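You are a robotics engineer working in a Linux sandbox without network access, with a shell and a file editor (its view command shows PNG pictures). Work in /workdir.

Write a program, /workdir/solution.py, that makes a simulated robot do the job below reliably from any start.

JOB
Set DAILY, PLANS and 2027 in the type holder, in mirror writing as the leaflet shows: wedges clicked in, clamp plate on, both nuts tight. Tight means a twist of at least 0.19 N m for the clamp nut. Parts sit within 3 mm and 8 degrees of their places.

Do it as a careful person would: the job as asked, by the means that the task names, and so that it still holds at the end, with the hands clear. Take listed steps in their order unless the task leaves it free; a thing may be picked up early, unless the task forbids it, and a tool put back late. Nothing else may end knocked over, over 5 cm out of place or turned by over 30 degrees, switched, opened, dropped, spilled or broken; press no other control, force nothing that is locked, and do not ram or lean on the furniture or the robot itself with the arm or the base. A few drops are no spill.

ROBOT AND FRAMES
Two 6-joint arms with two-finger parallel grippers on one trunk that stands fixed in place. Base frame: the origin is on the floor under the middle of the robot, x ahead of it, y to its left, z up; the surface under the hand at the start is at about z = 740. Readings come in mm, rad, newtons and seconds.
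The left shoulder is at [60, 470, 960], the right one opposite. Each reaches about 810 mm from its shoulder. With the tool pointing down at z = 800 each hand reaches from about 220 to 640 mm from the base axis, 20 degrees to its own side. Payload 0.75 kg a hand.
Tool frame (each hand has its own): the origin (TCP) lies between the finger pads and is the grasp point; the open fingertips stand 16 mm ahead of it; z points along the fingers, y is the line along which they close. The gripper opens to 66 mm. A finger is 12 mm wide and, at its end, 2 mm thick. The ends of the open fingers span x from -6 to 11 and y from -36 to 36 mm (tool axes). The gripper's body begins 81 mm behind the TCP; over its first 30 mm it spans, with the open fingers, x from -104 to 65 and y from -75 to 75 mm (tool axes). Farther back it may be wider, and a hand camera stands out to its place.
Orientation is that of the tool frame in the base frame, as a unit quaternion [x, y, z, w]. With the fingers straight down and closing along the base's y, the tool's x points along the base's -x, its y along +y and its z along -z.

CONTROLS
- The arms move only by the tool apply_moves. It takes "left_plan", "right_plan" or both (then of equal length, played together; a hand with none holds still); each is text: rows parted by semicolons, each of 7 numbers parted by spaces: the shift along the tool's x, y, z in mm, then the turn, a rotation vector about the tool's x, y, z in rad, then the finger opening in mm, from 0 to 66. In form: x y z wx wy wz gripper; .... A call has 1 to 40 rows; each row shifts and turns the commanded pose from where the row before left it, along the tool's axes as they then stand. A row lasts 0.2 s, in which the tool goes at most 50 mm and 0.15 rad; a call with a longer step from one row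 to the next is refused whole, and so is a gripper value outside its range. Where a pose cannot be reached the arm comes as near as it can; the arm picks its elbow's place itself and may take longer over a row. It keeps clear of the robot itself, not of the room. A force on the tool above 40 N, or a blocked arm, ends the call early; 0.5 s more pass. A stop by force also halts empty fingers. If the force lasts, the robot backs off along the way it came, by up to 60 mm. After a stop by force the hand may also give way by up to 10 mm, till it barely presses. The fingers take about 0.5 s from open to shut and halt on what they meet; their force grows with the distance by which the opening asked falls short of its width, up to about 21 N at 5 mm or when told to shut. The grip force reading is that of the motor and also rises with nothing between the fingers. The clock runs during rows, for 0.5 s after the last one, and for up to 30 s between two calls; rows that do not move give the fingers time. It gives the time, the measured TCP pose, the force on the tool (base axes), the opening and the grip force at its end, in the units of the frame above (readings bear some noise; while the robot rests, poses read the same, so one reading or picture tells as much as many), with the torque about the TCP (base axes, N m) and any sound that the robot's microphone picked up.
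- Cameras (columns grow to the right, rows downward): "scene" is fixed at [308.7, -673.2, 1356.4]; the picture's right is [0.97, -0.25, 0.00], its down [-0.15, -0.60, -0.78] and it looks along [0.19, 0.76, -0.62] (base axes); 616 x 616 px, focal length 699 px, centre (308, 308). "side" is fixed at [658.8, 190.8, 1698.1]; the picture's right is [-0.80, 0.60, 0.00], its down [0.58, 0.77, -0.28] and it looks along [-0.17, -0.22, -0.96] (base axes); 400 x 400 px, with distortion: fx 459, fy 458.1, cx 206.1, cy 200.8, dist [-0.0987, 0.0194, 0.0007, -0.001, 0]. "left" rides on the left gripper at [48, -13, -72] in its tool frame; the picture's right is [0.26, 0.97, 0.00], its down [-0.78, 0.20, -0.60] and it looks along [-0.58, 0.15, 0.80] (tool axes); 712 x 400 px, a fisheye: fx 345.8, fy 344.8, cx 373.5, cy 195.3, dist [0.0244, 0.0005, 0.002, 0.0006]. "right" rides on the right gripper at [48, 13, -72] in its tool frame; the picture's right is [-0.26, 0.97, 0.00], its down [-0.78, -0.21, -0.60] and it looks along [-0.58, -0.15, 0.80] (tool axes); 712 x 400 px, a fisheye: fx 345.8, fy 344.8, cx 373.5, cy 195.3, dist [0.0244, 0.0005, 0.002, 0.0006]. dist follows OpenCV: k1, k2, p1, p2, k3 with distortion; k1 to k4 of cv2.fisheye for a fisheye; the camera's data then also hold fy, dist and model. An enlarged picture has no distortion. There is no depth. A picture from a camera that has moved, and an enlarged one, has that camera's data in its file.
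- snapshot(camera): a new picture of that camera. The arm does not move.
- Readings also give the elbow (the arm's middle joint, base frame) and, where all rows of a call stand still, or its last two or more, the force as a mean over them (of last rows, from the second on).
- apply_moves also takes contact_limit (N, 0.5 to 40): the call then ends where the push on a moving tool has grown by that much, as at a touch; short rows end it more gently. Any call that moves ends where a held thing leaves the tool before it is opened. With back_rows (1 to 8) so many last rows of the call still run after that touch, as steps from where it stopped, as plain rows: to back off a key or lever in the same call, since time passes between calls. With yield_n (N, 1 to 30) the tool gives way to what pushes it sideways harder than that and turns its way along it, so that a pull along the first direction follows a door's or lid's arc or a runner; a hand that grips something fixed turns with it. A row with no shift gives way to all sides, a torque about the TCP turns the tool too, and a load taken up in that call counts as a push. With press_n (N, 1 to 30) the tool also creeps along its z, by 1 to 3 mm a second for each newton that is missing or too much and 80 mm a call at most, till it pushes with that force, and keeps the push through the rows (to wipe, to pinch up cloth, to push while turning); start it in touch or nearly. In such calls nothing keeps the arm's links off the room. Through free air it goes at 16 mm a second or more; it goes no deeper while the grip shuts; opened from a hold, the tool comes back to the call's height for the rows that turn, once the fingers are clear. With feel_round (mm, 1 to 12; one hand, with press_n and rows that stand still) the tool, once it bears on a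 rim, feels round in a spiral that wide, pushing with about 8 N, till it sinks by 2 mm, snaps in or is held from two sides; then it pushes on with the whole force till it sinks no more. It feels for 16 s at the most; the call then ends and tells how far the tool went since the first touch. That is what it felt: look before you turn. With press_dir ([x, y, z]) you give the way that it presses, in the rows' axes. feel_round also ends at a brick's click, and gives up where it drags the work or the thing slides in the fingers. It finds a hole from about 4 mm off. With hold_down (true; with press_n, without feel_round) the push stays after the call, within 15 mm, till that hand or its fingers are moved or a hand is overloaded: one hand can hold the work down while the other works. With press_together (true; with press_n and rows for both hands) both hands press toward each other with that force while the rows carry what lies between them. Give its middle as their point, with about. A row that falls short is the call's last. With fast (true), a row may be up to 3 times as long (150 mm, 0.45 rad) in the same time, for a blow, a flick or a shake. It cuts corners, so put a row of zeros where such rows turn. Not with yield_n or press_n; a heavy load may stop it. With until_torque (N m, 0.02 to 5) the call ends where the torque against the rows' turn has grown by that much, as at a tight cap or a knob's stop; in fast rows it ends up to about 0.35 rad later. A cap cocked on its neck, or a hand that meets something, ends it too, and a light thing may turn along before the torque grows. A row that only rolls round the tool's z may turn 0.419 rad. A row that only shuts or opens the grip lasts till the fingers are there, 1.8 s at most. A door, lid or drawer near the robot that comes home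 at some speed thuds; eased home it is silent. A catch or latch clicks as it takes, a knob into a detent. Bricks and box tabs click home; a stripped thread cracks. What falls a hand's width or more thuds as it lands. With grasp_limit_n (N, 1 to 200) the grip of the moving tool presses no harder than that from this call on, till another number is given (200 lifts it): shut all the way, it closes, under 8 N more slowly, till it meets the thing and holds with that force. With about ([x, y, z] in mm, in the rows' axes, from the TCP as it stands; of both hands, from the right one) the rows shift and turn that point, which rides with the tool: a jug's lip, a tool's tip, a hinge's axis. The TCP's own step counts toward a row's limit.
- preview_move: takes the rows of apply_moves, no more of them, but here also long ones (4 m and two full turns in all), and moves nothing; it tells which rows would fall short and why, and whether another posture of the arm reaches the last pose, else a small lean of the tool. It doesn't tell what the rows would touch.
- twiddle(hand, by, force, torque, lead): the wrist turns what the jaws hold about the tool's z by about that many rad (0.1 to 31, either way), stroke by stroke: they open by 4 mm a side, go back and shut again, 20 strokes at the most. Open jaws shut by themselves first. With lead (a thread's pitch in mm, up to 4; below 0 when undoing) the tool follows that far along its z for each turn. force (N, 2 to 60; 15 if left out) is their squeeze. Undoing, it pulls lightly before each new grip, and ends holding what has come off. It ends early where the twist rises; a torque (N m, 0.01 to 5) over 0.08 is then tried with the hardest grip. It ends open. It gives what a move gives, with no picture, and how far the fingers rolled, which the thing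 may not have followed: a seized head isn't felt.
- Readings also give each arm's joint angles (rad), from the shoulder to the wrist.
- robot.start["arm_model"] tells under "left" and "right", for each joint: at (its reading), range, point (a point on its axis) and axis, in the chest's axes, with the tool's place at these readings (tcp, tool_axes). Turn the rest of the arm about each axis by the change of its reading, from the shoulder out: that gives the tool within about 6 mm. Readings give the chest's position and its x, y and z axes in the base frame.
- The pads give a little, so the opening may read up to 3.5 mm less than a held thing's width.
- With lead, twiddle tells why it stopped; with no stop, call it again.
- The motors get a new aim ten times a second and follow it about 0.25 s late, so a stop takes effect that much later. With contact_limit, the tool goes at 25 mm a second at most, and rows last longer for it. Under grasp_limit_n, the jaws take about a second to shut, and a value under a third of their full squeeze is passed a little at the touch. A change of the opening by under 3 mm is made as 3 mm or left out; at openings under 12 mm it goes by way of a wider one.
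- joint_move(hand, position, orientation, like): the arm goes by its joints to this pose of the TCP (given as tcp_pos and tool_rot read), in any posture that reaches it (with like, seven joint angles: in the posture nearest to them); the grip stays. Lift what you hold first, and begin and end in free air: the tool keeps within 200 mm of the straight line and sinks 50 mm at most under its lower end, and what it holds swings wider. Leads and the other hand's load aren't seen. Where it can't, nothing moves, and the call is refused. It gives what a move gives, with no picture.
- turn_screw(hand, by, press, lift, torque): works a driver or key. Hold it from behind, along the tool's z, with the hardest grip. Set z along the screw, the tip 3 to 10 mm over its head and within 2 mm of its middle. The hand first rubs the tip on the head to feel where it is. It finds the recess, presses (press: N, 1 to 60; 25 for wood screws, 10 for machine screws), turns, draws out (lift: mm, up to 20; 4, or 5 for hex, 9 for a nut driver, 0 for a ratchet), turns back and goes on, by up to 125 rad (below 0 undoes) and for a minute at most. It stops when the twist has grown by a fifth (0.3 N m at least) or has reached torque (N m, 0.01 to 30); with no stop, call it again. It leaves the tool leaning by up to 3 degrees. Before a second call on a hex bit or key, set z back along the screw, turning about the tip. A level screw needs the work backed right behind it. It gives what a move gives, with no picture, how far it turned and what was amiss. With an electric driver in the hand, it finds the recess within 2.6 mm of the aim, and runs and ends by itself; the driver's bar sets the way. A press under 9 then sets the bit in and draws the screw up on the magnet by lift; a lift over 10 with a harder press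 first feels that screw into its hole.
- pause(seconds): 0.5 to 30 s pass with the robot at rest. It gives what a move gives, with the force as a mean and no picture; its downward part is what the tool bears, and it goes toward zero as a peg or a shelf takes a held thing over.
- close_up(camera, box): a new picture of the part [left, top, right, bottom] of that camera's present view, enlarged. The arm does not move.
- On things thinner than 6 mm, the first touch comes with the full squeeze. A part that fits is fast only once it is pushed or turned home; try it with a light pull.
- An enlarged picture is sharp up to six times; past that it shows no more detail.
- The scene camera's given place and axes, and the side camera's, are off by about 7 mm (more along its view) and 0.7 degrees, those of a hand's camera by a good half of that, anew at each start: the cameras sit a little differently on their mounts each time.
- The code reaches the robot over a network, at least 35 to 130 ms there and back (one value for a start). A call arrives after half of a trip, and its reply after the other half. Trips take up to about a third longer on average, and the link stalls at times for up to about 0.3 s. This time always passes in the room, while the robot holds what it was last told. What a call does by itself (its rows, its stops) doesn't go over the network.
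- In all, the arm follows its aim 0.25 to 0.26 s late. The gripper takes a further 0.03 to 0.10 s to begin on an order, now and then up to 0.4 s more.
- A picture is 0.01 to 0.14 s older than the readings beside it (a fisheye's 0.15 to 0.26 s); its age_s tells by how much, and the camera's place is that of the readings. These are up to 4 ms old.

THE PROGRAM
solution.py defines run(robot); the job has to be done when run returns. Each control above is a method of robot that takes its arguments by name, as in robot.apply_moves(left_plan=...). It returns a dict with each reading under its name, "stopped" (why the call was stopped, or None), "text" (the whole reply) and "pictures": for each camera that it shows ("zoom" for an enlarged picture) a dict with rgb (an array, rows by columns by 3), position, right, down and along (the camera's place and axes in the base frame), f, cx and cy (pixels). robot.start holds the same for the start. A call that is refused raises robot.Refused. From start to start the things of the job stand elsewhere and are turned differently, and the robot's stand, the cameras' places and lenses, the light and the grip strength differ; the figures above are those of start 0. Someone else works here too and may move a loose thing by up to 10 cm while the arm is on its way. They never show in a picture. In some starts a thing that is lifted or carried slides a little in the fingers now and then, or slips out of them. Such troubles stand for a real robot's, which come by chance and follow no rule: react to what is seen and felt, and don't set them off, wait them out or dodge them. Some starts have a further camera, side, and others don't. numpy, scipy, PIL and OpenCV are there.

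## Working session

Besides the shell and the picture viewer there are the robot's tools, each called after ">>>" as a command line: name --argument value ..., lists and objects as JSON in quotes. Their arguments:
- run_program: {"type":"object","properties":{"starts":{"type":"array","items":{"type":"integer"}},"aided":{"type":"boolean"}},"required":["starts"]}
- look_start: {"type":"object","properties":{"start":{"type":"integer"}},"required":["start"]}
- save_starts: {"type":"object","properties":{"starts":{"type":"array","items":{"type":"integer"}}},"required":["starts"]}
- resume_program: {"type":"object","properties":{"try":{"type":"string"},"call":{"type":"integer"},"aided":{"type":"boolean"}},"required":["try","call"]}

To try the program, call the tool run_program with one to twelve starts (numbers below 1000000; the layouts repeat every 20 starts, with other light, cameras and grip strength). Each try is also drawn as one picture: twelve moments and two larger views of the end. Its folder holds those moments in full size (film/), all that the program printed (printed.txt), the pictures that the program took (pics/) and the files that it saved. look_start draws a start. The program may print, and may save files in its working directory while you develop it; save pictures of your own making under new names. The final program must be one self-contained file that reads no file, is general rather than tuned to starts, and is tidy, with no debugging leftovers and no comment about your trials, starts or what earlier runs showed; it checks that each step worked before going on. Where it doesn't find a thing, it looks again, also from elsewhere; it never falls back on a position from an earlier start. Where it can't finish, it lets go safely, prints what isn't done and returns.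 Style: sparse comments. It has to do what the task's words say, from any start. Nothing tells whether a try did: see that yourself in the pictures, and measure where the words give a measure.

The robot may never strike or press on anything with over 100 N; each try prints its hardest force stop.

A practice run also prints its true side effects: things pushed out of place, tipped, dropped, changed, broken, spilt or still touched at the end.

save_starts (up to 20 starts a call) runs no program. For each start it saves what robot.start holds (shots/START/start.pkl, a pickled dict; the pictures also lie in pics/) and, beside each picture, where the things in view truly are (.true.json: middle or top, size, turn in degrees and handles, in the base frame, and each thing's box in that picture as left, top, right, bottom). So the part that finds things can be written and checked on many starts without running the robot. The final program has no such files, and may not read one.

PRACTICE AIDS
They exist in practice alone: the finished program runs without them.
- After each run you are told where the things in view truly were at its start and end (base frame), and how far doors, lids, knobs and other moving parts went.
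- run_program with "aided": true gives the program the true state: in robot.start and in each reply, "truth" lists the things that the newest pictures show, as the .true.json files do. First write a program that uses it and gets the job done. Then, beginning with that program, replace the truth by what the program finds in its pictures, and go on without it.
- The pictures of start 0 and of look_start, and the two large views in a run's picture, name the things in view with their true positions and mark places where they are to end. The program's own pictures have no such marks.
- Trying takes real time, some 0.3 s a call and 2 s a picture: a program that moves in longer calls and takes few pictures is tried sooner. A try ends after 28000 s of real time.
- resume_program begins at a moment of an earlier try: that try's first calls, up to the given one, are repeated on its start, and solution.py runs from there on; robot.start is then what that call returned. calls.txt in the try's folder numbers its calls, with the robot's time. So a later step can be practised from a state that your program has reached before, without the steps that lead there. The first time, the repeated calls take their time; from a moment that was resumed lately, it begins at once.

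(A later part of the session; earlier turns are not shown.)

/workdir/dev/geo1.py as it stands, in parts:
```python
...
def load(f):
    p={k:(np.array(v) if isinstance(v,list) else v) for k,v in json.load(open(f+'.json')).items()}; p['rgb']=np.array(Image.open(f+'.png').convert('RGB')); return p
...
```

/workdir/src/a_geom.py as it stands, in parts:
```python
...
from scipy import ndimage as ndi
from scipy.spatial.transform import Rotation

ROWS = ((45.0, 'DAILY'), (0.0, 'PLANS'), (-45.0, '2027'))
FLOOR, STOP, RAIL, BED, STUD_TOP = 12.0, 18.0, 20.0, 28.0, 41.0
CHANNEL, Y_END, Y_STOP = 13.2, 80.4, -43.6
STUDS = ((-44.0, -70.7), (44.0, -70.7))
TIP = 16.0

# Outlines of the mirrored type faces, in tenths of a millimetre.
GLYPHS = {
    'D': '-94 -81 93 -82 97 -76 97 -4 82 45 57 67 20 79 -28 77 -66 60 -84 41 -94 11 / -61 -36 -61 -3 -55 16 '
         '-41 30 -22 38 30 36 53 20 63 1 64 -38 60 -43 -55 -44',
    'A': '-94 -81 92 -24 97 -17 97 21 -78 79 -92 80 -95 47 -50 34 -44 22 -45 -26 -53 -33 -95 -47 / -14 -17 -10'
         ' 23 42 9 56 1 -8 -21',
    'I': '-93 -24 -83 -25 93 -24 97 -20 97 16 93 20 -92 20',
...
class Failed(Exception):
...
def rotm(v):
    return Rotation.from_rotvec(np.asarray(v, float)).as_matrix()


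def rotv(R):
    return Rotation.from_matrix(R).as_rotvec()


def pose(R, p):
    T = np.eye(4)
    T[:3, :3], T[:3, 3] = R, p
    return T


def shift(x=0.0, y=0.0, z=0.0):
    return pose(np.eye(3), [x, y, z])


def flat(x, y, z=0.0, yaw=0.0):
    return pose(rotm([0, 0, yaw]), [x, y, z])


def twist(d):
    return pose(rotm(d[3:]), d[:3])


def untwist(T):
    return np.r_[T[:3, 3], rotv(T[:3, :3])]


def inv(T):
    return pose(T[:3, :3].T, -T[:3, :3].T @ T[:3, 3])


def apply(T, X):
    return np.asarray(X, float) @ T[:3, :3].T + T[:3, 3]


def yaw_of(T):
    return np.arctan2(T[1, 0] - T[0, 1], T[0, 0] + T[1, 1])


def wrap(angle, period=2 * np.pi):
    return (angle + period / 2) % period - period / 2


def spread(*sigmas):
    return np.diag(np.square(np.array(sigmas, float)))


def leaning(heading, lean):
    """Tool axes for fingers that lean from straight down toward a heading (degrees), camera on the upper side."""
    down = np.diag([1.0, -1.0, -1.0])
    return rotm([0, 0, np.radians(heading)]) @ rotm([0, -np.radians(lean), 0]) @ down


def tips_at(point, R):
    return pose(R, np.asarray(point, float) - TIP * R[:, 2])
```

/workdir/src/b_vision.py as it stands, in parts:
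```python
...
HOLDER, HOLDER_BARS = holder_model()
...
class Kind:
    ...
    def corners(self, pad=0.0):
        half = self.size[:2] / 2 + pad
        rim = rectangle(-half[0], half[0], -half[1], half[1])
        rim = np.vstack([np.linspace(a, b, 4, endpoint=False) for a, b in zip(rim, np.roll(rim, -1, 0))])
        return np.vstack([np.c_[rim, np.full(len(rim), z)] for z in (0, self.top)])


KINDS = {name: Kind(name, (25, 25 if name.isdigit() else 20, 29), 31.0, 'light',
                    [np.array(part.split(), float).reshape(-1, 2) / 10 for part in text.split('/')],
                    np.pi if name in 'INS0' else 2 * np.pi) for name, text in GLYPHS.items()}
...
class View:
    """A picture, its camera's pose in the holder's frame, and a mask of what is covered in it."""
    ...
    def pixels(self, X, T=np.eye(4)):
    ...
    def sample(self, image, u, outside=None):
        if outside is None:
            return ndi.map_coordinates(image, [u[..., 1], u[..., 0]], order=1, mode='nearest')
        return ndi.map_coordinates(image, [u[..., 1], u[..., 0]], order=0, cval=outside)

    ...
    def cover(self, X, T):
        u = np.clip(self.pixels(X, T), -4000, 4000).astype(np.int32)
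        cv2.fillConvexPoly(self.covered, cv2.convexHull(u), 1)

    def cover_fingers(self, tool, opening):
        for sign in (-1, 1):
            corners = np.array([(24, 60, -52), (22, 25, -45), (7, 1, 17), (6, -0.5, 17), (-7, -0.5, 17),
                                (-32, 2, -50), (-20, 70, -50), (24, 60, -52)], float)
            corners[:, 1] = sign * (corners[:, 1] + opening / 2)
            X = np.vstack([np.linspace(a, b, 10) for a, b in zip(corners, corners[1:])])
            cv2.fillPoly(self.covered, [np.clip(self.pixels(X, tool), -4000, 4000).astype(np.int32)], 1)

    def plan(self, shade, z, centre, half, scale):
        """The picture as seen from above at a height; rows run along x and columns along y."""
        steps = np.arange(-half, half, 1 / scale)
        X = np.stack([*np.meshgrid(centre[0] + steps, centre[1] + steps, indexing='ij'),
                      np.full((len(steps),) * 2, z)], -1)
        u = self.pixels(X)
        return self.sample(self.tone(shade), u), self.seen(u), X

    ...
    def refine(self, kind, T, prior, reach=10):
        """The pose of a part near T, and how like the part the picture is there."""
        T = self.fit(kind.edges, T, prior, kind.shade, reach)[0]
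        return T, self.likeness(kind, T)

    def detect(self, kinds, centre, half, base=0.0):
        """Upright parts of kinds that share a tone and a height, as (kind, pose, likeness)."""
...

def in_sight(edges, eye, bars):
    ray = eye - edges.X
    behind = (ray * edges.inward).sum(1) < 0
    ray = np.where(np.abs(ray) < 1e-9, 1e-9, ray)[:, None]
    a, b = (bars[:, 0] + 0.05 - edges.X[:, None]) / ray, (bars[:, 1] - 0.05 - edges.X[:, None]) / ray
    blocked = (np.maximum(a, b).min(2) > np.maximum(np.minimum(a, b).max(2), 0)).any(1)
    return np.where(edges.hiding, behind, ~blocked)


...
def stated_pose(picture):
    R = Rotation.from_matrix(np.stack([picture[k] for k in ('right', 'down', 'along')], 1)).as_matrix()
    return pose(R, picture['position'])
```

View /tmp/m.png

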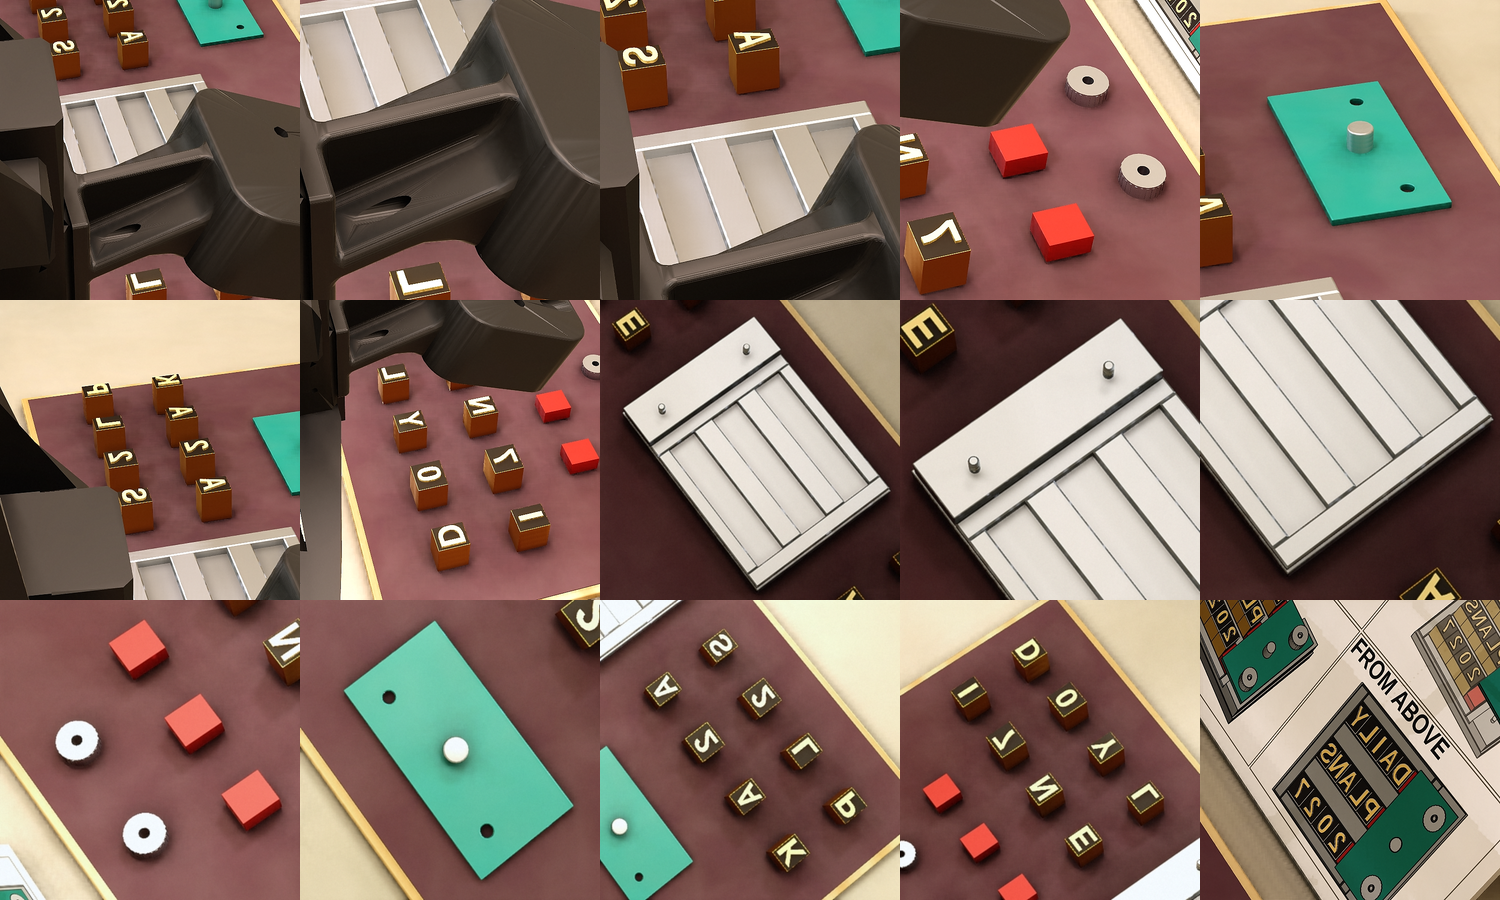

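```bash
cd /workdir; python3 - <<'E'
import pickle,json,glob,numpy as np
D=pickle.load(open('runs/007_start1/log.pkl','rb'))
print(D['log'][5]['r']['text']); print(list(D['log'][5]['r'].keys()))
print(D['start']['arm_model']['right'])
for n in range(20):
    t=json.load(open(glob.glob(f'shots/{n}/pics/*scene*.true.json')[0]))['things']
    s=pickle.load(open(f'shots/{n}/start.pkl','rb'))
    print(n,[(x['centre'],x['yaw']) for x in t if 'holder' in x['name']],np.round(s['right_tcp_pos']),np.round(s['left_tcp_pos']),s['chest position'])
E
head -20 runs/007_start1/calls.txt | cut -c1-250; cat runs/007_start1/printed.txt | tail -20
```

```text
t: 10.5
left_tcp_pos: [329.3, 328.8, 949.8]
left_tool_rot: [-0.687, 0.692, -0.154, -0.159]
left_contact_force: [4.3, -1.0, 0.2]
left_mean force: [4.35, -0.97, -0.54]
left_moment: [0.05, 0.05, -0.09]
left_opening: 66.0
left_gripper_force: 0.0
left_joint angles: [0.201, -0.168, 0.0, 2.208, 0.506, 1.072, 1.524]
left_elbow: [69.1, 467.9, 1266.2]
right_tcp_pos: [483.2, -31.0, 831.8]
right_tool_rot: [0.684, 0.682, 0.181, -0.187]
right_contact_force: [-8.8, -6.1, 1.0]
right_mean force: [-8.73, -7.04, 1.13]
right_moment: [0.03, -0.05, 0.0]
right_opening: 25.2
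right_gripper_force: 0.1
right_joint angles: [0.674, 0.845, 0.0, 1.1, 0.522, 0.923, 1.983]
right_elbow: [266.2, -305.0, 1114.1]
right joints allow a turn about the tool's z of: [1.047, -5.061]
chest position: [-0.0, -0.1, 960.1]
chest axes: [[1.0, 0.0, 0.0], [0.0, 1.0, 0.0], [0.0, 0.0, 1.0]]
['stopped', 'text', 't', 'left_tcp_pos', 'left_tool_rot', 'left_contact_force', 'left_mean force', 'left_moment', 'left_opening', 'left_gripper_force', 'left_joint angles', 'left_elbow', 'right_tcp_pos', 'right_tool_rot', 'right_contact_force', 'right_mean force', 'right_moment', 'right_opening', 'right_gripper_force', 'right_joint angles', 'right_elbow', "right joints allow a turn about the tool's z of", 'chest position', 'chest axes']
{'at': [1.05243, 0.24888, 0.0, 1.21859, 0.00035, 1.69594, 1.04528], 'range': [[-3.05433, 3.05433], [-1.81514, 1.22173], [0.0, 0.0], [0.03491, 3.10669], [-3.05433, 3.05433], [-1.8326, 2.19911], [-3.05433, 3.05433]], 'point': [[60.0, -470.0, -48.1], [60.0, -470.0, 0.0], [60.0, -470.0, 0.0], [125.2, -355.7, 276.1], [223.7, -182.9, 296.7], [273.0, -96.5, 307.0], [271.9, -98.4, 202.3]], 'axis': [[0.0, 0.0, 1.0], [-0.8687, 0.4954, 0.0], [0.0, 0.0, 0.0], [-0.8687, 0.4954, 0.0], [0.4928, 0.864, 0.1031], [-0.8687, 0.4954, 0.0003], [-0.011, -0.0188, -0.9998]], 'slides': [False, False, False, False, False, False, False], 'tcp': [270.9, -100.2, 107.3], 'tool_axes': [[-0.9999, -0.0064, 0.0103], [-0.0065, 0.9998, -0.0187], [-0.0102, -0.0188, -0.9998]]}
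0 [([485.0, 0.0, 769.0], -90.0)] [ 335. -110. 1022.] [ 320.  152. 1057.] [-0.2, -0.1, 960.1]
1 [([485.0, 0.0, 769.0], -90.0)] [ 271. -100. 1067.] [ 319.  153. 1020.] [-0.0, -0.1, 960.1]
2 [([477.0, 6.0, 769.0], -91.0)] [ 324. -141. 1016.] [ 311.  171. 1091.] [-0.1, -0.0, 960.1]
3 [([485.0, 0.0, 769.0], -90.0)] [ 328. -127. 1001.] [ 325.  141. 1059.] [-0.1, -0.0, 960.0]
4 [([485.0, 0.0, 769.0], -90.0)] [ 276.  -84. 1046.] [ 327.  136. 1036.] [-0.1, -0.0, 959.9]
5 [([485.0, 0.0, 769.0], -90.0)] [ 269. -106. 1079.] [404. 203. 988.] [0.0, -0.1, 959.9]
6 [([485.0, 0.0, 769.0], -90.0)] [ 276.  -83. 1067.] [ 356.  218. 1012.] [0.2, 0.1, 960.0]
7 [([485.0, 0.0, 769.0], -90.0)] [ 387. -155.  961.] [ 357.  217. 1050.] [0.2, -0.0, 959.9]
8 [([485.0, 0.0, 769.0], -90.0)] [ 329. -127. 1012.] [ 369.  196. 1009.] [0.1, 0.1, 960.1]
9 [([479.0, 3.0, 769.0], -90.0)] [ 341. -700. 1042.] [328. 132. 994.] [0.0, -0.1, 960.0]
10 [([483.0, -5.0, 769.0], -91.0)] [ 338. -704. 1047.] [ 271.  103. 1069.] [0.1, 0.0, 959.8]
11 [([479.0, -5.0, 769.0], -90.0)] [ 413. -769.  981.] [ 321.  148. 1008.] [-0.1, 0.1, 960.0]
12 [([480.0, -11.0, 769.0], -89.0)] [ 334. -112.  990.] [ 358.  215. 1027.] [0.0, -0.2, 960.2]
13 [([475.0, -5.0, 769.0], -89.0)] [ 321. -148. 1043.] [ 317.  157. 1064.] [-0.2, -0.0, 960.0]
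14 [([481.0, -13.0, 769.0], -89.0)] [ 329. -127. 1014.] [ 310.  172. 1092.] [-0.1, 0.2, 960.0]
15 [([485.0, 0.0, 769.0], -90.0)] [ 321. -149. 1062.] [ 265.  118. 1088.] [-0.0, 0.1, 959.8]
16 [([485.0, 0.0, 769.0], -90.0)] [ 279.  -74. 1085.] [ 362.  209. 1016.] [-0.0, -0.0, 960.1]
17 [([473.0, -9.0, 769.0], -91.0)] [ 321. -147. 1046.] [ 315.  162. 1064.] [0.0, 0.0, 960.0]
18 [([477.0, -13.0, 769.0], -92.0)] [ 328. -128.  990.] [ 325.  138. 1000.] [-0.1, -0.2, 960.0]
19 [([473.0, -2.0, 769.0], -90.0)] [ 321. -148. 1004.] [390. 150. 962.] [-0.0, 0.0, 960.1]
1 3.0 s apply_moves
2 5.9 s apply_moves
3 8.2 s apply_moves
4 9.0 s apply_moves
5 9.7 s apply_moves
6 10.5 s apply_moves
7 11.2 s apply_moves
8 11.9 s apply_moves
9 12.7 s apply_moves
10 13.6 s apply_moves
11 14.4 s apply_moves
12 15.1 s apply_moves
13 15.8 s apply_moves
14 16.6 s apply_moves
15 17.3 s apply_moves
16 18.1 s apply_moves
17 18.8 s apply_moves
18 19.5 s apply_moves
19 20.3 s apply_moves
20 21.0 s apply_moves
```

```bash
cd /workdir; cat > src/c_arm.py <<'E'
JOINTS = [0, 1, 3, 4, 5, 6]
SUBSETS = [np.array([k >> j & 1 for j in range(6)], bool) for k in range(1, 64)]
SCATTER = np.array([1.0, 1.5, 2.0, 4.0, 5.0, 4.0]) * 1e-3
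STRAIGHT_ELBOW = 0.197
LOCAL_ERROR = spread(1.5, 1.5, 1.5, 0.008, 0.008, 0.008)
MIDDLE = [173, 0, 573, 400]
FINGERTIPS = np.array([0, 0, TIP])


class Interrupted(Failed):
    pass


class Arm:
    """One arm: its kinematics, an estimate of where its hand truly is, and moves that allow for its friction."""

    def __init__(self, robot, side):
        self.robot, self.side, self.sign = robot, side, 1 if side == 'right' else -1
        model, chest = robot.start['arm_model'][side], np.array(robot.start['chest position'])
        self.at, self.limits = np.array(model['at'])[JOINTS], np.array(model['range'])[JOINTS]
        self.points, self.axes = np.array(model['point'])[JOINTS] + chest, np.array(model['axis'])[JOINTS]
        self.axes /= np.linalg.norm(self.axes, axis=1, keepdims=True)
        self.home = pose(Rotation.from_matrix(np.transpose(model['tool_axes'])).as_matrix(), model['tcp'] + chest)
        self.read(robot.start)
        self.command, self.asked = self.chain(self.q), self.opening
        self.mount = inv(self.command) @ stated_pose(robot.start['pictures'][side])
        # How far a joint's command has to lead it when it rises and when it falls.
        self.rising, self.falling = np.array([[5, 3, 15, 3.5, -5, 5], [-5, -29, -2, -3.5, -14, -5]]) * 1e-3
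        self.way = np.ones(6)
        # Joint offsets, the holder's place and yaw in the base frame, and a local error of the tool.
        self.state = np.r_[np.zeros(6), WORKSPACE, np.zeros(7)]
        self.cov = block_diag(spread(0.008, 0.008, 0.012, 0.03, 0.025, 0.04), spread(10, 10, 4, 0.03), LOCAL_ERROR)
        self.last_look = self.command

    def read(self, reply):
        self.reply, self.opening = reply, reply[self.side + '_opening']
        q = np.array(reply[self.side + '_joint angles'])[JOINTS]
        T, J = self.chain(q, True)
        self.q = q + J[:3].T @ np.linalg.solve(J[:3] @ J[:3].T + 1e3 * np.eye(3), reply[self.side + '_tcp_pos'] - T[:3, 3])

    def chain(self, q, jacobian=False):
        T, axes, points = np.eye(4), [], []
        for axis, point, R in zip(self.axes, self.points, rotm(self.axes * (q - self.at)[:, None])):
            axes.append(T[:3, :3] @ axis)
            points.append(apply(T, point))
            T = T @ pose(R, point - R @ point)
        T = T @ self.home
        return (T, np.vstack([np.cross(axes, T[:3, 3] - points).T, np.transpose(axes)])) if jacobian else T

    def inverse(self, T, q):
        q, weight = np.array(q), np.array([1, 1, 1, 200, 200, 200.0])
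        for _ in range(40):
            now, J = self.chain(q, True)
            error, J = weight * np.r_[T[:3, 3] - now[:3, 3], rotv(T[:3, :3] @ now[:3, :3].T)], J * weight[:, None]
            if np.abs(error).max() < 0.005:
                break
            step = np.linalg.solve(J.T @ J + 4 * np.eye(6), J.T @ error)
            q += step * min(1, 0.3 / np.abs(step).max())
            q[2] = max(q[2], STRAIGHT_ELBOW + 0.02)
        return q

    def tool_at(self, q, state=None):
        state = self.state if state is None else state
        return inv(flat(*state[6:10])) @ self.chain(q + state[:6]) @ twist(state[10:])

    @property
    def tool(self):
        return self.tool_at(self.q)

    def solve(self, goal, q=None):
        T, offsets = flat(*self.state[6:10]) @ goal @ inv(twist(self.state[10:])), self.state[:6]
        if q is None:
            out = T[:2, 3] - self.points[0, :2]
            waist = np.arctan2(out[1], out[0])
            q = np.array([waist, 0.6, 1.2, 0, 1.2, wrap(waist + np.pi - np.arctan2(T[1, 0], T[0, 0]))])
            q = self.inverse(T, q) - offsets
            q[5] = wrap(q[5])
            return q
        return self.inverse(T, q + offsets) - offsets

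    def reaches(self, goal, bend=0.45):
        q = self.solve(goal)
        inside = (q > self.limits[:, 0] + 0.08) & (q < self.limits[:, 1] - 0.08)
        return inside.all() and q[2] > STRAIGHT_ELBOW + bend and np.abs(untwist(inv(goal) @ self.tool_at(q))).max() < 0.1

    def send(self, commands, **options):
        rows = []
        for T in commands:
            whole = untwist(inv(self.command) @ T)
            n = int(max(np.linalg.norm(whole[:3]) / 49, np.linalg.norm(whole[3:]) / 0.148)) + 1
            for k in range(n):
                row = np.round(untwist(inv(self.command) @ T) / (n - k), 5)
                self.command = self.command @ twist(row)
                rows.append(' '.join('%.5f' % v for v in row) + ' %.1f' % self.asked)
        for k in range(0, len(rows), 40):
            self.read(self.robot.apply_moves(**{self.side + '_plan': '; '.join(rows[k:k + 40])}, **options))
            if self.reply['stopped']:
                self.command = self.chain(self.q)
                raise Interrupted(self.reply['stopped'])

    def follow(self, path, still=0, free=True):
        """Plays joint angles as rows. In free air, what is left of the error corrects the joints' leads."""
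        band = (self.rising - self.falling) / 4
        lead = np.clip(self.inverse(self.command, self.q) - self.q, self.falling + band, self.rising - band)
        commands, before, moved = [], self.q, np.zeros(6, bool)
        for q in path:
            moving = np.abs(q - before) > 2e-5
            self.way = np.where(moving, np.sign(q - before), self.way)
            lead = np.where(moving, np.where(self.way > 0, self.rising, self.falling), lead)
            commands.append(self.chain(q + lead))
            before, moved = q, moved | moving
        self.send(commands + commands[-1:] * still)
        if free:
            change = moved * np.clip(0.7 * (path[-1] - self.q), -0.012, 0.012)
            self.rising = self.rising + change * (self.way > 0)
            self.falling = self.falling + change * (self.way < 0)
            crossed = np.maximum(self.falling + 0.003 - self.rising, 0)
            self.rising, self.falling = self.rising + crossed * (self.way < 0), self.falling - crossed * (self.way > 0)

    def line(self, q, goal, pace):
        start = self.tool_at(q)
        way, turn = goal[:3, 3] - start[:3, 3], rotv(start[:3, :3].T @ goal[:3, :3])
        n = int(max(np.linalg.norm(way) / pace, np.linalg.norm(turn) / 0.08)) + 3
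        path = []
        for s in np.arange(1, n + 1) / n:
            s = s * s * (3 - 2 * s)
            q = self.solve(pose(start[:3, :3] @ rotm(s * turn), start[:3, 3] + s * way), q)
            path.append(q)
        return path

    def go(self, *goals, pace=22.0, free=True):
        path = [self.q]
        for goal in goals:
            path += self.line(path[-1], goal, pace)
        self.follow(path[1:], 1, free)

    def miss(self, goal, point, q=None):
        now = self.tool if q is None else self.tool_at(q)
        return np.r_[apply(goal, point) - apply(now, point), np.degrees(rotv(goal[:3, :3] @ now[:3, :3].T))]

    def step(self, goal, point, tolerance, free=True):
        """A short move by those joints that are worth moving; tolerance is in mm and degrees at the point."""
        exact = self.solve(goal, self.q)
        J = np.stack([self.miss(goal, point, exact + 1e-3 * e) for e in np.eye(6)], 1) * 1e3 / np.c_[tolerance]
        options = []
        for subset in SUBSETS:
            q = self.q.copy()
            q[subset] = exact[subset] - np.linalg.lstsq(J[:, subset], J[:, ~subset] @ (q - exact)[~subset], None)[0]
            scatter = subset * SCATTER * np.where((q - self.q) * self.way < 0, 1.6, 1)
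            options.append((np.square(J @ (q - exact)).sum() + np.square(J * scatter).sum(), q))
        change = min(options, key=lambda option: option[0])[1] - self.q
        n = int(np.clip(np.abs(change).max() / 0.008, 2, 14)) + 1
        self.follow([self.q + change * k / n for k in range(1, n + 1)], 0, free)

    def settle(self, goal, point, tolerance, tries=5):
        for _ in range(tries):
            if (np.abs(self.miss(goal, point)) <= tolerance).all():
                break
            self.step(goal, point, tolerance)
        return np.abs(self.miss(goal, point) / tolerance).max()

    def grip(self, opening):
        self.asked = opening
        self.send([self.command] * 2)

    def look(self, box=None):
        for _ in range(3):
            before = self.chain(self.q)
            self.read(self.robot.close_up(camera=self.side, box=box) if box else self.robot.snapshot(camera=self.side))
            now = self.chain(self.q)
            if np.linalg.norm(now[:3, 3] - before[:3, 3]) < 0.4:
                break
        moved = untwist(inv(self.last_look) @ now)
        kept = np.exp(-0.03 - np.linalg.norm(moved[:3]) / 150 - np.linalg.norm(moved[3:]) / 0.6)
        scale = np.r_[np.ones(10), np.full(6, kept)]
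        self.state, self.cov, self.last_look = self.state * scale, self.cov * np.outer(scale, scale), now
        self.cov[10:, 10:] += (1 - kept ** 2) * LOCAL_ERROR
        view = View(self.reply['pictures']['zoom' if box else self.side], self.tool @ self.mount)
        view.cover_fingers(self.tool, self.opening)
        return view

    def register(self, view):
        """Corrects the estimate of the hand's pose by the holder's edges in a view; False if they don't fit."""
        steps = np.diag(np.sqrt(np.diag(self.cov))) * 0.01
        J = np.stack([untwist(self.tool @ inv(self.tool_at(self.q, self.state + s))) / s.sum() for s in steps], 1)
        expected = J @ self.cov @ J.T
        per_mm = view.picture['f'] / view.camera[2, 3]
        fits = [view.fit(HOLDER, np.eye(4), 4 * expected, 'light', int(per_mm * mm) + 2, HOLDER_BARS)
                for mm in ((4, 10) if np.trace(expected[:2, :2]) < 30 else (10, 18))]
        T, cov, count, share = max(fits, key=lambda fit: fit[2])
        if count < 60 or share < 0.4:
            return False
        gain = self.cov @ J.T @ np.linalg.inv(expected + 6 * cov + spread(0.15, 0.15, 0.3, 0.006, 0.006, 0.002))
        self.state = self.state + gain @ untwist(T)
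        self.cov = (np.eye(16) - gain @ J) @ self.cov
        view.camera = self.tool @ self.mount
        return True

    def calibrate(self, view):
        """Finds the camera's true place on the hand from the two fingertips against a bright ground."""
        dark = cv2.GaussianBlur(view.picture['rgb'].max(2), (0, 0), 1)
        level = np.percentile(dark[view.covered > 0], 30)
        dark = (dark < level + 0.2 * (np.median(dark[view.covered == 0]) - level)).astype(np.uint8)
        labels = cv2.connectedComponents(cv2.morphologyEx(dark, cv2.MORPH_OPEN, np.ones((5, 5), np.uint8)))[1]
        tips, found = np.array([(6, s * (self.opening / 2 + 0.2), TIP) for s in (-1, 1)]), []
        for s, tip in zip((-1, 1), tips):
            rows, columns = np.nonzero(labels == view.sample(labels, view.pixels([tip + [-3, 6 * s, -26]], self.tool), 0))
            k = (rows + 0.5 * s * columns).argmin()
            found.append((columns[k], rows[k]))
        fit = least_squares(lambda d: (view.pixels(tips - d, self.tool) - found).ravel(), np.zeros(3))
        if np.abs(fit.fun).max() > 6 or np.linalg.norm(fit.x) > 12:
            return False
        self.mount = shift(*fit.x) @ self.mount
        view.camera = self.tool @ self.mount
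        return True
E
python3 - <<'E'
import re
s=open('/workdir/src/a_geom.py').read()
s=s.replace("from scipy.spatial.transform import Rotation\n","from scipy.linalg import block_diag\nfrom scipy.optimize import least_squares\nfrom scipy.spatial.transform import Rotation\n")
s=s.replace("TIP = 16.0\n","TIP = 16.0\nWORKSPACE = (470.0, 0.0, 749.0)\n")
open('/workdir/src/a_geom.py','w').write(s)
s=open('/workdir/src/b_vision.py').read()
s=s.replace("""            cv2.fillPoly(self.covered, [np.clip(self.pixels(X, tool), -4000, 4000).astype(np.int32)], 1)
""","""            outline = [np.clip(self.pixels(X, tool), -4000, 4000).astype(np.int32)]
            cv2.fillPoly(self.covered, outline, 1)
            cv2.polylines(self.covered, outline, True, 1, int(self.picture['f'] / 35))
""")
s=s.replace("""

def in_sight(""","""
    def find_holder(self, centre, half=190):
        \"\"\"Rough poses, best first, at which a bright rectangle of the holder's size lies on a dark ground.\"\"\"
        image, seen, X = self.plan('light', RAIL, centre, half, 0.5)
        seen = seen.astype(np.float32)
        grid = np.moveaxis(np.mgrid[-130:131:2, -130:131:2], 0, -1)
        found = []
        for yaw in np.radians(np.arange(-45, 46, 3)):
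            outside = (np.abs(grid @ rotm([0, 0, yaw])[:2, :2]) - [68.6, 92.6]).max(-1)
            area, inner = (outside < 14).astype(np.float32), (outside < 0).astype(np.float32)
            n, ones, a, aa, both = (cv2.filter2D(i, -1, k, borderType=cv2.BORDER_CONSTANT) + 1e-2 for i, k in (
                (seen, area), (seen, inner), (seen * image, area), (seen * image ** 2, area), (seen * image, inner)))
            score = (both - a * ones / n) / np.sqrt(np.maximum((aa - a * a / n) * (ones - ones ** 2 / n), 1e4))
            score *= n > 0.55 * area.sum()
            best = np.unravel_index(score.argmax(), score.shape)
            found.append((score[best], flat(*X[best][:2], 0, yaw)))
        score, T = max(found, key=lambda f: f[0])
        return T if score > 0.6 else None


def in_sight(""")
s=s.replace("Rough poses, best first, at which","The rough pose at which")
open('/workdir/src/b_vision.py','w').write(s)
E
cat > src/d_job.py <<'E'
TYPE = [KINDS[name] for name in GLYPHS]
FAMILIES = (TYPE, [KINDS['wedge']], [KINDS['nut']], [KINDS['plate']])
LEAN, CARRY = 30.0, 58.0
FINE = np.array([0.8, 0.8, 1.2, 1.5, 1.0, 1.0])
FAIR = np.array([1.5, 1.5, 2.5, 2.0, 2.0, 2.0])


class Part:
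    def __init__(self, kind, T):
        self.kind, self.pose, self.fitted = kind, T, False

    @property
    def xy(self):
        return self.pose[:2, 3]


class Job:
    def __init__(self, robot):
        self.robot = robot
        self.right, self.left = Arm(robot, 'right'), Arm(robot, 'left')
        self.parts, self.rows = [], [[] for _ in ROWS]

    def other(self, arm):
        return self.left if arm is self.right else self.right

    def stance(self, arm, lean=LEAN):
        return leaning(90 * arm.sign, lean)

    def travel(self, arm, goal, height=None):
        """Up, across and down to a pose of the tool, whose TCP stays at least at the given height on the way."""
        now = arm.tool
        height = max(height or CARRY + 32, min(now[2, 3], goal[2, 3]))
        stops = [shift(z=height - T[2, 3]) @ T for T in (now, goal) if T[2, 3] < height - 3]
        arm.go(*stops, goal)

    def park(self, arm):
        goal = tips_at([-70, -290 * arm.sign, 140], self.stance(arm))
        if np.linalg.norm(arm.tool[:3, 3] - goal[:3, 3]) > 40:
            self.travel(arm, goal)

    def take_bearings(self, arm):
        self.park(self.other(arm))
        for x, y in ((-10, -30), (-40, 40), (-30, -110), (50, -80), (-100, 0)):
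            self.travel(arm, tips_at([x, y * arm.sign, 170], self.stance(arm)))
            found = arm.look().find_holder([x, y * arm.sign])
            if found is None:
                continue
            holder = flat(*arm.state[6:10]) @ found
            arm.state[6:10] = *holder[:3, 3], yaw_of(holder)
            arm.asked = 44
            arm.go(tips_at([0, -15 * arm.sign, 100], self.stance(arm)))
            if arm.calibrate(arm.look([243, 20, 503, 280])) and arm.register(self.look(arm)):
                return
        raise Failed('the type holder was not found')

    def look(self, arm, box=None, held=None):
        view = arm.look(box)
        for part in self.parts:
            if part.fitted:
                view.cover(part.kind.corners(1.5), part.pose)
        if held:
            view.cover(held[0].corners(3), arm.tool @ held[1])
        return view

    def note(self, view, centre, half):
        for family in FAMILIES:
            for kind, T, _ in view.detect(family, centre, half):
                if T[0, 3] < 195:
                    self.parts = [p for p in self.parts if p.fitted or np.linalg.norm(p.xy - T[:2, 3]) > 15]
                    self.parts.append(Part(kind, T))

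    def survey(self, arm):
        arm.asked = 66
        for x, y in ((-12, 190), (-12, 285), (115, 215)):
            self.travel(arm, tips_at([x, -y * arm.sign, 150], self.stance(arm)))
            self.note(arm.look(MIDDLE), [x, -y * arm.sign], 150)

    def pick(self, arm, part):
        kind = part.kind
        local = tips_at([0, 3 * arm.sign, 18], self.stance(arm))
        arm.asked = 46
        self.travel(arm, shift(z=32) @ part.pose @ local)
        view = arm.look()
        found = [f for f in view.detect(TYPE, part.xy, 40) if f[0] is kind]
        if not found:
            raise Failed('lost sight of ' + kind.name)
        T = found[0][1]
        part.pose = flat(*T[:3, 3], wrap(yaw_of(T), kind.period))
        goal = part.pose @ local
        arm.settle(shift(z=22) @ goal, FINGERTIPS, FAIR)
        arm.step(shift(z=5) @ goal, FINGERTIPS, FAIR)
        arm.settle(goal, FINGERTIPS, FINE * [1.3, 1.3, 1, 1, 1.5, 1.5])
        tool = arm.tool
        arm.grip(0)
        if not 20 < arm.opening < 27:
            raise Failed('no grip')
        held = inv(tool) @ part.pose
        across = held[:3, 0] * np.sign(held[1, 0])
        held = pose(rotm(np.cross(across, [0, 1, 0])) @ held[:3, :3], held[:3, 3] * [1, 0, 1])
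        return held

    def check_hold(self, arm, kind, held):
        view = self.look(arm, held=(kind, held))
        known = arm.register(view)
        bare = View(view.picture, view.camera)
        T, alike = bare.refine(kind, arm.tool @ held, spread(1, 3, 3, 0.03, 0.01, 0.03), 14)
        if alike < 0.8:
            raise Failed('part not seen in hand')
        if not known:
            raise Failed('holder not seen')
        return inv(arm.tool) @ T

    def insert(self, arm, part, held, x, y):
        kind = part.kind
        self.travel(arm, flat(x, y, CARRY - 6) @ inv(held))
        held = self.check_hold(arm, kind, held)
        tilted = pose(rotm([0, -np.radians(7), 0]), [0, 0, 0]) @ shift(x=12.5)
        wall = x - CHANNEL
        edge = apply(held, [-12.5, 0, 0])
        arm.settle(shift(wall + 3.5, y, 47) @ tilted @ inv(held), edge, FAIR)
        arm.settle(shift(wall + 3.5, y, 26) @ tilted @ inv(held), edge, FAIR, 2)
        held = self.check_hold(arm, kind, held)
        edge = apply(held, [-12.5, 0, 0])
        arm.settle(shift(wall + 3.5, y, 23) @ tilted @ inv(held), edge, FINE * [1.3, 2, 1.2, 1.5, 1.5, 1])
        arm.step(shift(wall + 3, y, 17) @ tilted @ inv(held), edge, FAIR, False)
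        arm.step(shift(wall - 1, y, 16) @ tilted @ inv(held), edge, FAIR, False)
        arm.step(flat(x - 1.5, y, FLOOR + 0.5) @ inv(held), edge, FINE, False)
        held = self.check_hold(arm, kind, held)
        part.pose = arm.tool @ held
        if part.pose[2, 3] > FLOOR + 4:
            raise Failed('not seated')
        arm.grip(34)
        part.pose, part.fitted = flat(x, part.pose[1, 3], FLOOR), True
        arm.go(shift(z=35) @ arm.tool, pace=10)

    def inspect_row(self, arm, index):
        view = self.look(arm)
        arm.register(view)
        bare = View(view.picture, view.camera)
        bare.cover_fingers(arm.tool, arm.opening)
        for part in self.rows[index]:
            T, alike = bare.refine(part.kind, part.pose, spread(1, 3, 2, 0.01, 0.01, 0.04), 14)
            if alike > 0.8:
                part.pose = flat(ROWS[index][0], T[1, 3], FLOOR)

    def close_row(self, index):
        arm, x, row = self.right, ROWS[index][0], self.rows[index]
        self.park(self.left)
        start = row[-1].pose[1, 3] - row[-1].kind.size[1] / 2
        end = Y_END - sum(part.kind.size[1] for part in row)
        for heading, lean in ((90, 28), (75, 28), (65, 30), (62, 33), (62, 36)):
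            R = leaning(heading, lean)
            if arm.reaches(tips_at([x, end - 3, 22], R)):
                break
        front = np.array([6, 0, TIP])

        def at(y, z):
            return pose(R, np.array([x, y, z]) - R @ front)
        arm.asked = 0
        self.travel(arm, at(start - 8, 55))
        arm.register(self.look(arm))
        arm.settle(at(start - 8, 46), front, FAIR)
        arm.settle(at(start - 7, 28), front, FAIR)
        arm.go(at(end - 4, 27), pace=5)
        arm.step(at(end + 2.5, 27), front, FAIR, False)
        arm.go(at(end - 7, 30), at(end - 7, 65), pace=10)
        y = Y_END
        for part in row:
            part.pose = flat(x, y - part.kind.size[1] / 2, FLOOR)
            y -= part.kind.size[1]
        self.inspect_row(arm, index)

    def slot(self, arm, index, kind):
        row, x, half = self.rows[index], ROWS[index][0], kind.size[1] / 2
        top = row[-1].pose[1, 3] - row[-1].kind.size[1] / 2 - 11 if row else Y_END - 7
        for y in np.arange(top - half, Y_STOP + half + 6, -2.0):
            if arm.reaches(tips_at([x, y + 3 * arm.sign, 30], self.stance(arm)), 0.5):
                return y

    def set_type(self, index, name):
        kind = KINDS[name]
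        part = min((p for p in self.parts if p.kind is kind and not p.fitted), key=lambda p: p.xy[1])
        arm = self.right if part.xy[1] < 0 else self.left
        y = self.slot(arm, index, kind)
        if y is None:
            self.close_row(index)
            y = self.slot(arm, index, kind)
        if y is None:
            self.park(self.other(arm))
            self.put_down(arm, part, self.pick(arm, part), flat(-45, 0, FLOOR))
            arm = self.other(arm)
            y = self.slot(arm, index, kind)
        self.park(self.other(arm))
        self.insert(arm, part, self.pick(arm, part), ROWS[index][0], y)
        self.rows[index].append(part)

    def work(self):
        for arm in (self.left, self.right):
            self.take_bearings(arm)
            self.survey(arm)
        for index, (_, word) in enumerate(ROWS):
            for name in word[::-1]:
                self.set_type(index, name)
            self.close_row(index)


def run(robot):
    try:
        Job(robot).work()
    except (Failed, robot.Refused) as trouble:
        print('Not done:', trouble)
E
cat > dev/tail.py <<'E'


# ---- dev hooks ----
import pickle, time, traceback, base64, zlib, io
np.set_printoptions(precision=1, suppress=True, linewidth=200, floatmode='fixed')
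LOG, TEXT, COUNT, JOB, CHECK = [], [], [0], [None], {}
def say(*a):
    TEXT.append('%4d ' % COUNT[0] + ' '.join(('%.2f' % v if isinstance(v, float) else str(v)) for v in a))
def fmt(T):
    return '%s %s' % (T[:3, 3], np.degrees(rotv(T[:3, :3])))
class Proxy:
    def __init__(s, r): s.r, s.start, s.Refused = r, r.start, r.Refused
    def __getattr__(s, name):
        f = getattr(s.r, name)
        def call(**k):
            o = f(**k); COUNT[0] += 1
            LOG.append(('call', COUNT[0], name, k, {a: b for a, b in o.items() if a != 'pictures'}))
            extra = [l for l in o.get('text', '').split('\n') if l and not l.startswith(('t:', 'left_', 'right_', 'chest', 'left joints', 'right joints'))]
            if o.get('stopped') or (extra and name not in ('snapshot', 'close_up')): say('  >>', name, o.get('stopped'), '|'.join(extra)[:400])
            return o
        return call
def hook(cls, name, before=None, after=None):
    f = getattr(cls, name, None)
    if f is None: return
    def g(s, *a, **k):
        m = before(s, *a, **k) if before else None
        o = f(s, *a, **k)
        if after: after(s, m, o, *a, **k)
        return o
    setattr(cls, name, g)
def _fb(s, path, still=0, free=True): return s.q.copy(), s.rising.copy(), s.falling.copy()
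def _fa(s, m, o, path, still=0, free=True):
    LOG.append(('follow', COUNT[0], s.side, dict(q0=m[0], rising=m[1], falling=m[2], path=np.array(path), q=s.q.copy(), qc=s.inverse(s.command, s.q), way=s.way.copy(), free=free, asked=s.asked, opening=s.opening)))
    T = s.tool; G = s.tool_at(path[-1])
    say('   mv', s.side[0], len(path), 'tip', apply(T, FINGERTIPS), 'err', apply(T, FINGERTIPS) - apply(G, FINGERTIPS), 'dq', np.round((s.q - path[-1]) * 1e3).astype(int), '' if free else 'C')
hook(Arm, 'follow', _fb, _fa)
def _la(s, m, o, box=None): LOG.append(('look', COUNT[0], s.side, dict(camera=o.camera.copy(), mount=s.mount.copy(), q=s.q.copy(), state=s.state.copy(), cov=s.cov.copy(), opening=s.opening, box=box)))
hook(Arm, 'look', None, _la)
FITS = []
hook(View, 'fit', None, lambda s, m, o, edges, *a, **k: FITS.append(o) if edges is HOLDER else None)
def _ra(s, m, o, view, *a, **k):
    T = s.tool; b = max(FITS, key=lambda f: f[2]) if FITS else (0, 0, 0, 0.0); FITS.clear()
    LOG.append(('reg', COUNT[0], s.side, dict(camera=view.camera.copy(), covered=np.packbits(view.covered), ok=o, fit=b, q=s.q.copy(), before=m, after=T, mount=s.mount.copy())))
    say('  reg', s.side[0], o, b[2], float(b[3]), 'd', apply(T, FINGERTIPS) - apply(m, FINGERTIPS), np.degrees(rotv(T[:3, :3] @ m[:3, :3].T)))
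hook(Arm, 'register', lambda s, *a, **k: s.tool, _ra)
hook(Arm, 'calibrate', None, lambda s, m, o, v: say('  cal', s.side, o, s.mount[:3, 3]))
hook(Arm, 'grip', None, lambda s, m, o, g, *a, **k: say('  grip', s.side[0], g, s.opening, s.reply[s.side + '_gripper_force']))
hook(Arm, 'settle', None, lambda s, m, o, *a, **k: say('   settled', float(o)) if o > 1 else None)
DEPTH = [0]
def _db(s, *a, **k): DEPTH[0] += 1
def _da(s, m, o, *a, **k):
    DEPTH[0] -= 1
    if o: say('  det', '; '.join('%s %s %.0f %.2f' % (f[0].name, f[1][:3, 3], np.degrees(yaw_of(f[1])), f[2]) for f in o))
hook(View, 'detect', _db, _da)
hook(View, 'refine', None, lambda s, m, o, kind, T, *a, **k: None if DEPTH[0] else say('  fit', kind.name, fmt(o[0]), 'moved', o[0][:3, 3] - T[:3, 3], float(o[1])))
def dump(job):
    def plain(o):
        if isinstance(o, Kind): return ('@kind', o.name)
        if isinstance(o, Part): return ('@part', next(i for i, p in enumerate(allparts) if p is o))
        if isinstance(o, Arm): return ('@arm', o.side)
        if isinstance(o, list): return [plain(v) for v in o]
        if isinstance(o, tuple): return tuple(plain(v) for v in o)
        if isinstance(o, dict): return {k: plain(v) for k, v in o.items()}
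        return o
    allparts = list(job.parts)
    skip = ('robot', 'reply', 'left', 'right')
    d = lambda o: {k: plain(v) for k, v in vars(o).items() if k not in skip}
    return pickle.dumps(dict(job=d(job), parts=[d(p) for p in allparts], left=d(job.left), right=d(job.right)))
def load(blob, robot):
    S = pickle.loads(blob); job = Job.__new__(Job); job.robot = robot
    parts = [Part.__new__(Part) for _ in S['parts']]; job.left, job.right = Arm.__new__(Arm), Arm.__new__(Arm)
    def rich(o):
        if isinstance(o, tuple) and len(o) == 2 and isinstance(o[0], str) and o[0][:1] == '@':
            return KINDS[o[1]] if o[0] == '@kind' else parts[o[1]] if o[0] == '@part' else getattr(job, o[1])
        if isinstance(o, list): return [rich(v) for v in o]
        if isinstance(o, tuple): return tuple(rich(v) for v in o)
        if isinstance(o, dict): return {k: rich(v) for k, v in o.items()}
        return o
    for o, d in [(job, S['job']), (job.left, S['left']), (job.right, S['right'])] + list(zip(parts, S['parts'])): vars(o).update(rich(d))
    for a in (job.left, job.right): a.robot = robot; a.read(robot.start)
    return job
def mark(name):
    def before(s, *a, **k):
        JOB[0] = s
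        say('==', name, *[getattr(v, 'side', getattr(getattr(v, 'kind', v), 'name', v)) for v in a if not isinstance(v, np.ndarray)])
        try: CHECK[COUNT[0]] = dump(s)
        except Exception as e: say('nodump', e)
    return before
for _n, _f in list(vars(Job).items()):
    if callable(_f) and _n[0] != '_' and _n not in QUIET: hook(Job, _n, mark(_n))
_run = run
def run(robot):
    P = Proxy(robot); t0 = time.time()
    try:
        if RESUME:
            COUNT[0] = RESUME[0]
            experiment(load(zlib.decompress(base64.b64decode(RESUME[1])), P))
        elif 'experiment' in globals(): experiment(Job(P))
        else: _run(P)
    except Exception:
        say(traceback.format_exc()); print(traceback.format_exc()[-600:])
    finally:
        try: CHECK[COUNT[0]] = dump(JOB[0])
        except Exception as e: say('nodump', e)
        pickle.dump(dict(log=LOG, check=CHECK), open('log.pkl', 'wb')); open('log.txt', 'w').write('\n'.join(TEXT) + '\n')
        print('calls', COUNT[0], 'real %.0f cpu %.0f' % (time.time() - t0, time.process_time()))
E
cat > dev/build.py <<'E'
"""build.py [--final] [--exp file] [--resume RUN CALL]"""
import sys,glob,pickle,zlib,base64
a=sys.argv
s='\n\n'.join(open(f).read() for f in sorted(glob.glob('/workdir/src/*.py')))
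if '--final' not in a:
    r=None
    if '--resume' in a:
        i=a.index('--resume'); c=int(a[i+2]); C=pickle.load(open(f'/workdir/runs/{a[i+1]}/log.pkl','rb'))['check']
        r=(c,base64.b64encode(zlib.compress(C[c])).decode())
    s+='\nRESUME=%r\nQUIET=%r\n'%(r,open('/workdir/dev/quiet.txt').read().split())
    if '--exp' in a: s+=open(a[a.index('--exp')+1]).read()
    elif r: s+='def experiment(job): job.work()\n'
    s+=open('/workdir/dev/tail.py').read()
open('/workdir/solution.py','w').write(s); compile(s,'solution.py','exec')
E
echo "other stance travel look note slot park check_hold work" > dev/quiet.txt
cat > dev/e1.py <<'E'
def experiment(job):
    for arm in (job.left, job.right):
        job.take_bearings(arm); job.survey(arm)
    for name in 'YLI': job.set_type(0, name)
    job.close_row(0)
    for name in 'SNA': job.set_type(1, name)
E
python3 dev/build.py --exp dev/e1.py && echo ok
```

```text
ok
```

>>> run_program --starts '[0]'

```text
start 0: the program ran to its end; ended at 11 s after 3 calls; force stops 0; side effects: none; picture: runs/008_start0/film.png
truly, at the start (base frame, mm): type holder middle [485.0, 0.0, 769.0], turned -90.0 degrees; letter y block middle [440.0, -208.0, 764.0], turned -90.0 degrees; letter l block middle [440.0, 266.0, 764.0], turned -90.0 degrees; letter i block middle [505.0, -324.0, 764.0], turned -90.0 degrees; letter a block middle [505.0, 150.0, 764.0], turned -90.0 degrees; letter d block middle [440.0, -324.0, 764.0], turned -90.0 degrees; letter s block middle [440.0, 150.0, 764.0], turned -90.0 degrees; letter n block middle [505.0, -208.0, 764.0], turned -90.0 degrees; letter a block middle [505.0, 266.0, 764.0], turned -90.0 degrees; letter l block middle [440.0, -150.0, 764.0], turned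 -90.0 degrees; letter p block middle [440.0, 324.0, 764.0], turned -90.0 degrees; figure seven block middle [505.0, -266.0, 764.0], turned -90.0 degrees; figure two block middle [505.0, 208.0, 764.0], turned -90.0 degrees; figure zero block middle [440.0, -266.0, 764.0], turned -90.0 degrees; figure two block middle [440.0, 208.0, 764.0], turned -90.0 degrees; clamp plate middle [606.0, 220.0, 757.0], turned 0.0 degrees
truly, at the end (base frame, mm): type holder middle [485.0, 0.0, 769.0], turned -90.0 degrees; letter y block middle [440.0, -208.0, 764.0], turned -90.0 degrees; letter l block middle [440.0, 266.0, 764.0], turned -90.0 degrees; letter i block middle [505.0, -324.0, 764.0], turned -90.0 degrees; letter a block middle [505.0, 150.0, 764.0], turned -90.0 degrees; letter d block middle [440.0, -324.0, 764.0], turned -90.0 degrees; letter s block middle [440.0, 150.0, 764.0], turned -90.0 degrees; letter n block middle [505.0, -208.0, 764.0], turned -90.0 degrees; letter a block middle [505.0, 266.0, 764.0], turned -90.0 degrees; letter l block middle [440.0, -150.0, 764.0], turned -90.0 degrees; letter p block middle [440.0, 324.0, 764.0], turned -90.0 degrees; figure seven block middle [505.0, -266.0, 764.0], turned -90.0 degrees; figure two block middle [505.0, 208.0, 764.0], turned -90.0 degrees; figure zero block middle [440.0, -266.0, 764.0], turned -90.0 degrees; figure two block middle [440.0, 208.0, 764.0], turned -90.0 degrees; clamp plate middle [606.0, 220.0, 757.0], turned 0.0 degrees
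   found = arm.look().find_holder([x, y * arm.sign])
            ~~~~~~~~^^
  File "solution.py", line 855, in g
    o = f(s, *a, **k)
  File "solution.py", line 560, in look
    self.read(self.robot.close_up(camera=self.side, box=box) if box else self.robot.snapshot(camera=self.side))
    ~~~~~~~~~^^^^^^^^^^^^^^^^^^^^^^^^^^^^^^^^^^^^^^^^^^^^^^^^^^^^^^^^^^^^^^^^^^^^^^^^^^^^^^^^^^^^^^^^^^^^^^^^^^
  File "solution.py", line 427, in read
    self.reply, self.opening = reply, reply[self.side + '_opening']
                                      ~~~~~^^^^^^^^^^^^^^^^^^^^^^^^
KeyError: 'left_opening'

calls 3 real 12 cpu 1
```

```bash
cd /workdir; python3 - <<'E'
s=open('src/c_arm.py').read()
a=s.index("        for _ in range(3):\n            before = self.chain"); b=s.index("        moved = untwist(inv(self.last_look)")
s=s[:a]+"""        reply = self.robot.close_up(camera=self.side, box=box) if box else self.robot.snapshot(camera=self.side)
        picture, now = reply['pictures']['zoom' if box else self.side], self.chain(self.q)
"""+s[b:]
s=s.replace("View(self.reply['pictures']['zoom' if box else self.side], self.tool @ self.mount)","View(picture, self.tool @ self.mount)")
open('src/c_arm.py','w').write(s)
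s=open('dev/tail.py').read()
s=s.replace("def _la(s, m, o, box=None): LOG","def _la(s, m, o, box=None):\n    if not hasattr(s, 'm0'): s.m0 = s.mount.copy()\n    dd = stated_pose(o.picture)[:3, 3] - (s.chain(s.q) @ s.m0)[:3, 3]\n    say('  look', s.side[0], box or '', dd if np.abs(dd).max() > 0.35 else '')\n    LOG")
open('dev/tail.py','w').write(s)
E
python3 dev/build.py --exp dev/e1.py; cat runs/008_start0/log.txt | head; python3 -c "
import pickle;print(pickle.load(open('runs/008_start0/log.pkl','rb'))['log'][-1])"
```

```text
   0 == take_bearings left
   1    mv r 23 tip [ -71.3 -289.2  139.6] err [-1.3  0.8 -0.4] dq [-1 -4 10 13 -7 -8] 
   2    mv l 23 tip [ -8.3  28.2 168.7] err [ 1.7 -1.8 -1.3] dq [ 0  8 -9  4 -3  2] 
   3 Traceback (most recent call last):
  File "solution.py", line 926, in run
    elif 'experiment' in globals(): experiment(Job(P))
                                    ~~~~~~~~~~^^^^^^^^
  File "solution.py", line 825, in experiment
    job.take_bearings(arm); job.survey(arm)
    ~~~~~~~~~~~~~~~~~^^^^^
('call', 3, 'snapshot', {'camera': 'left'}, {'stopped': None, 'text': 'taken', 'taken': ''})
```

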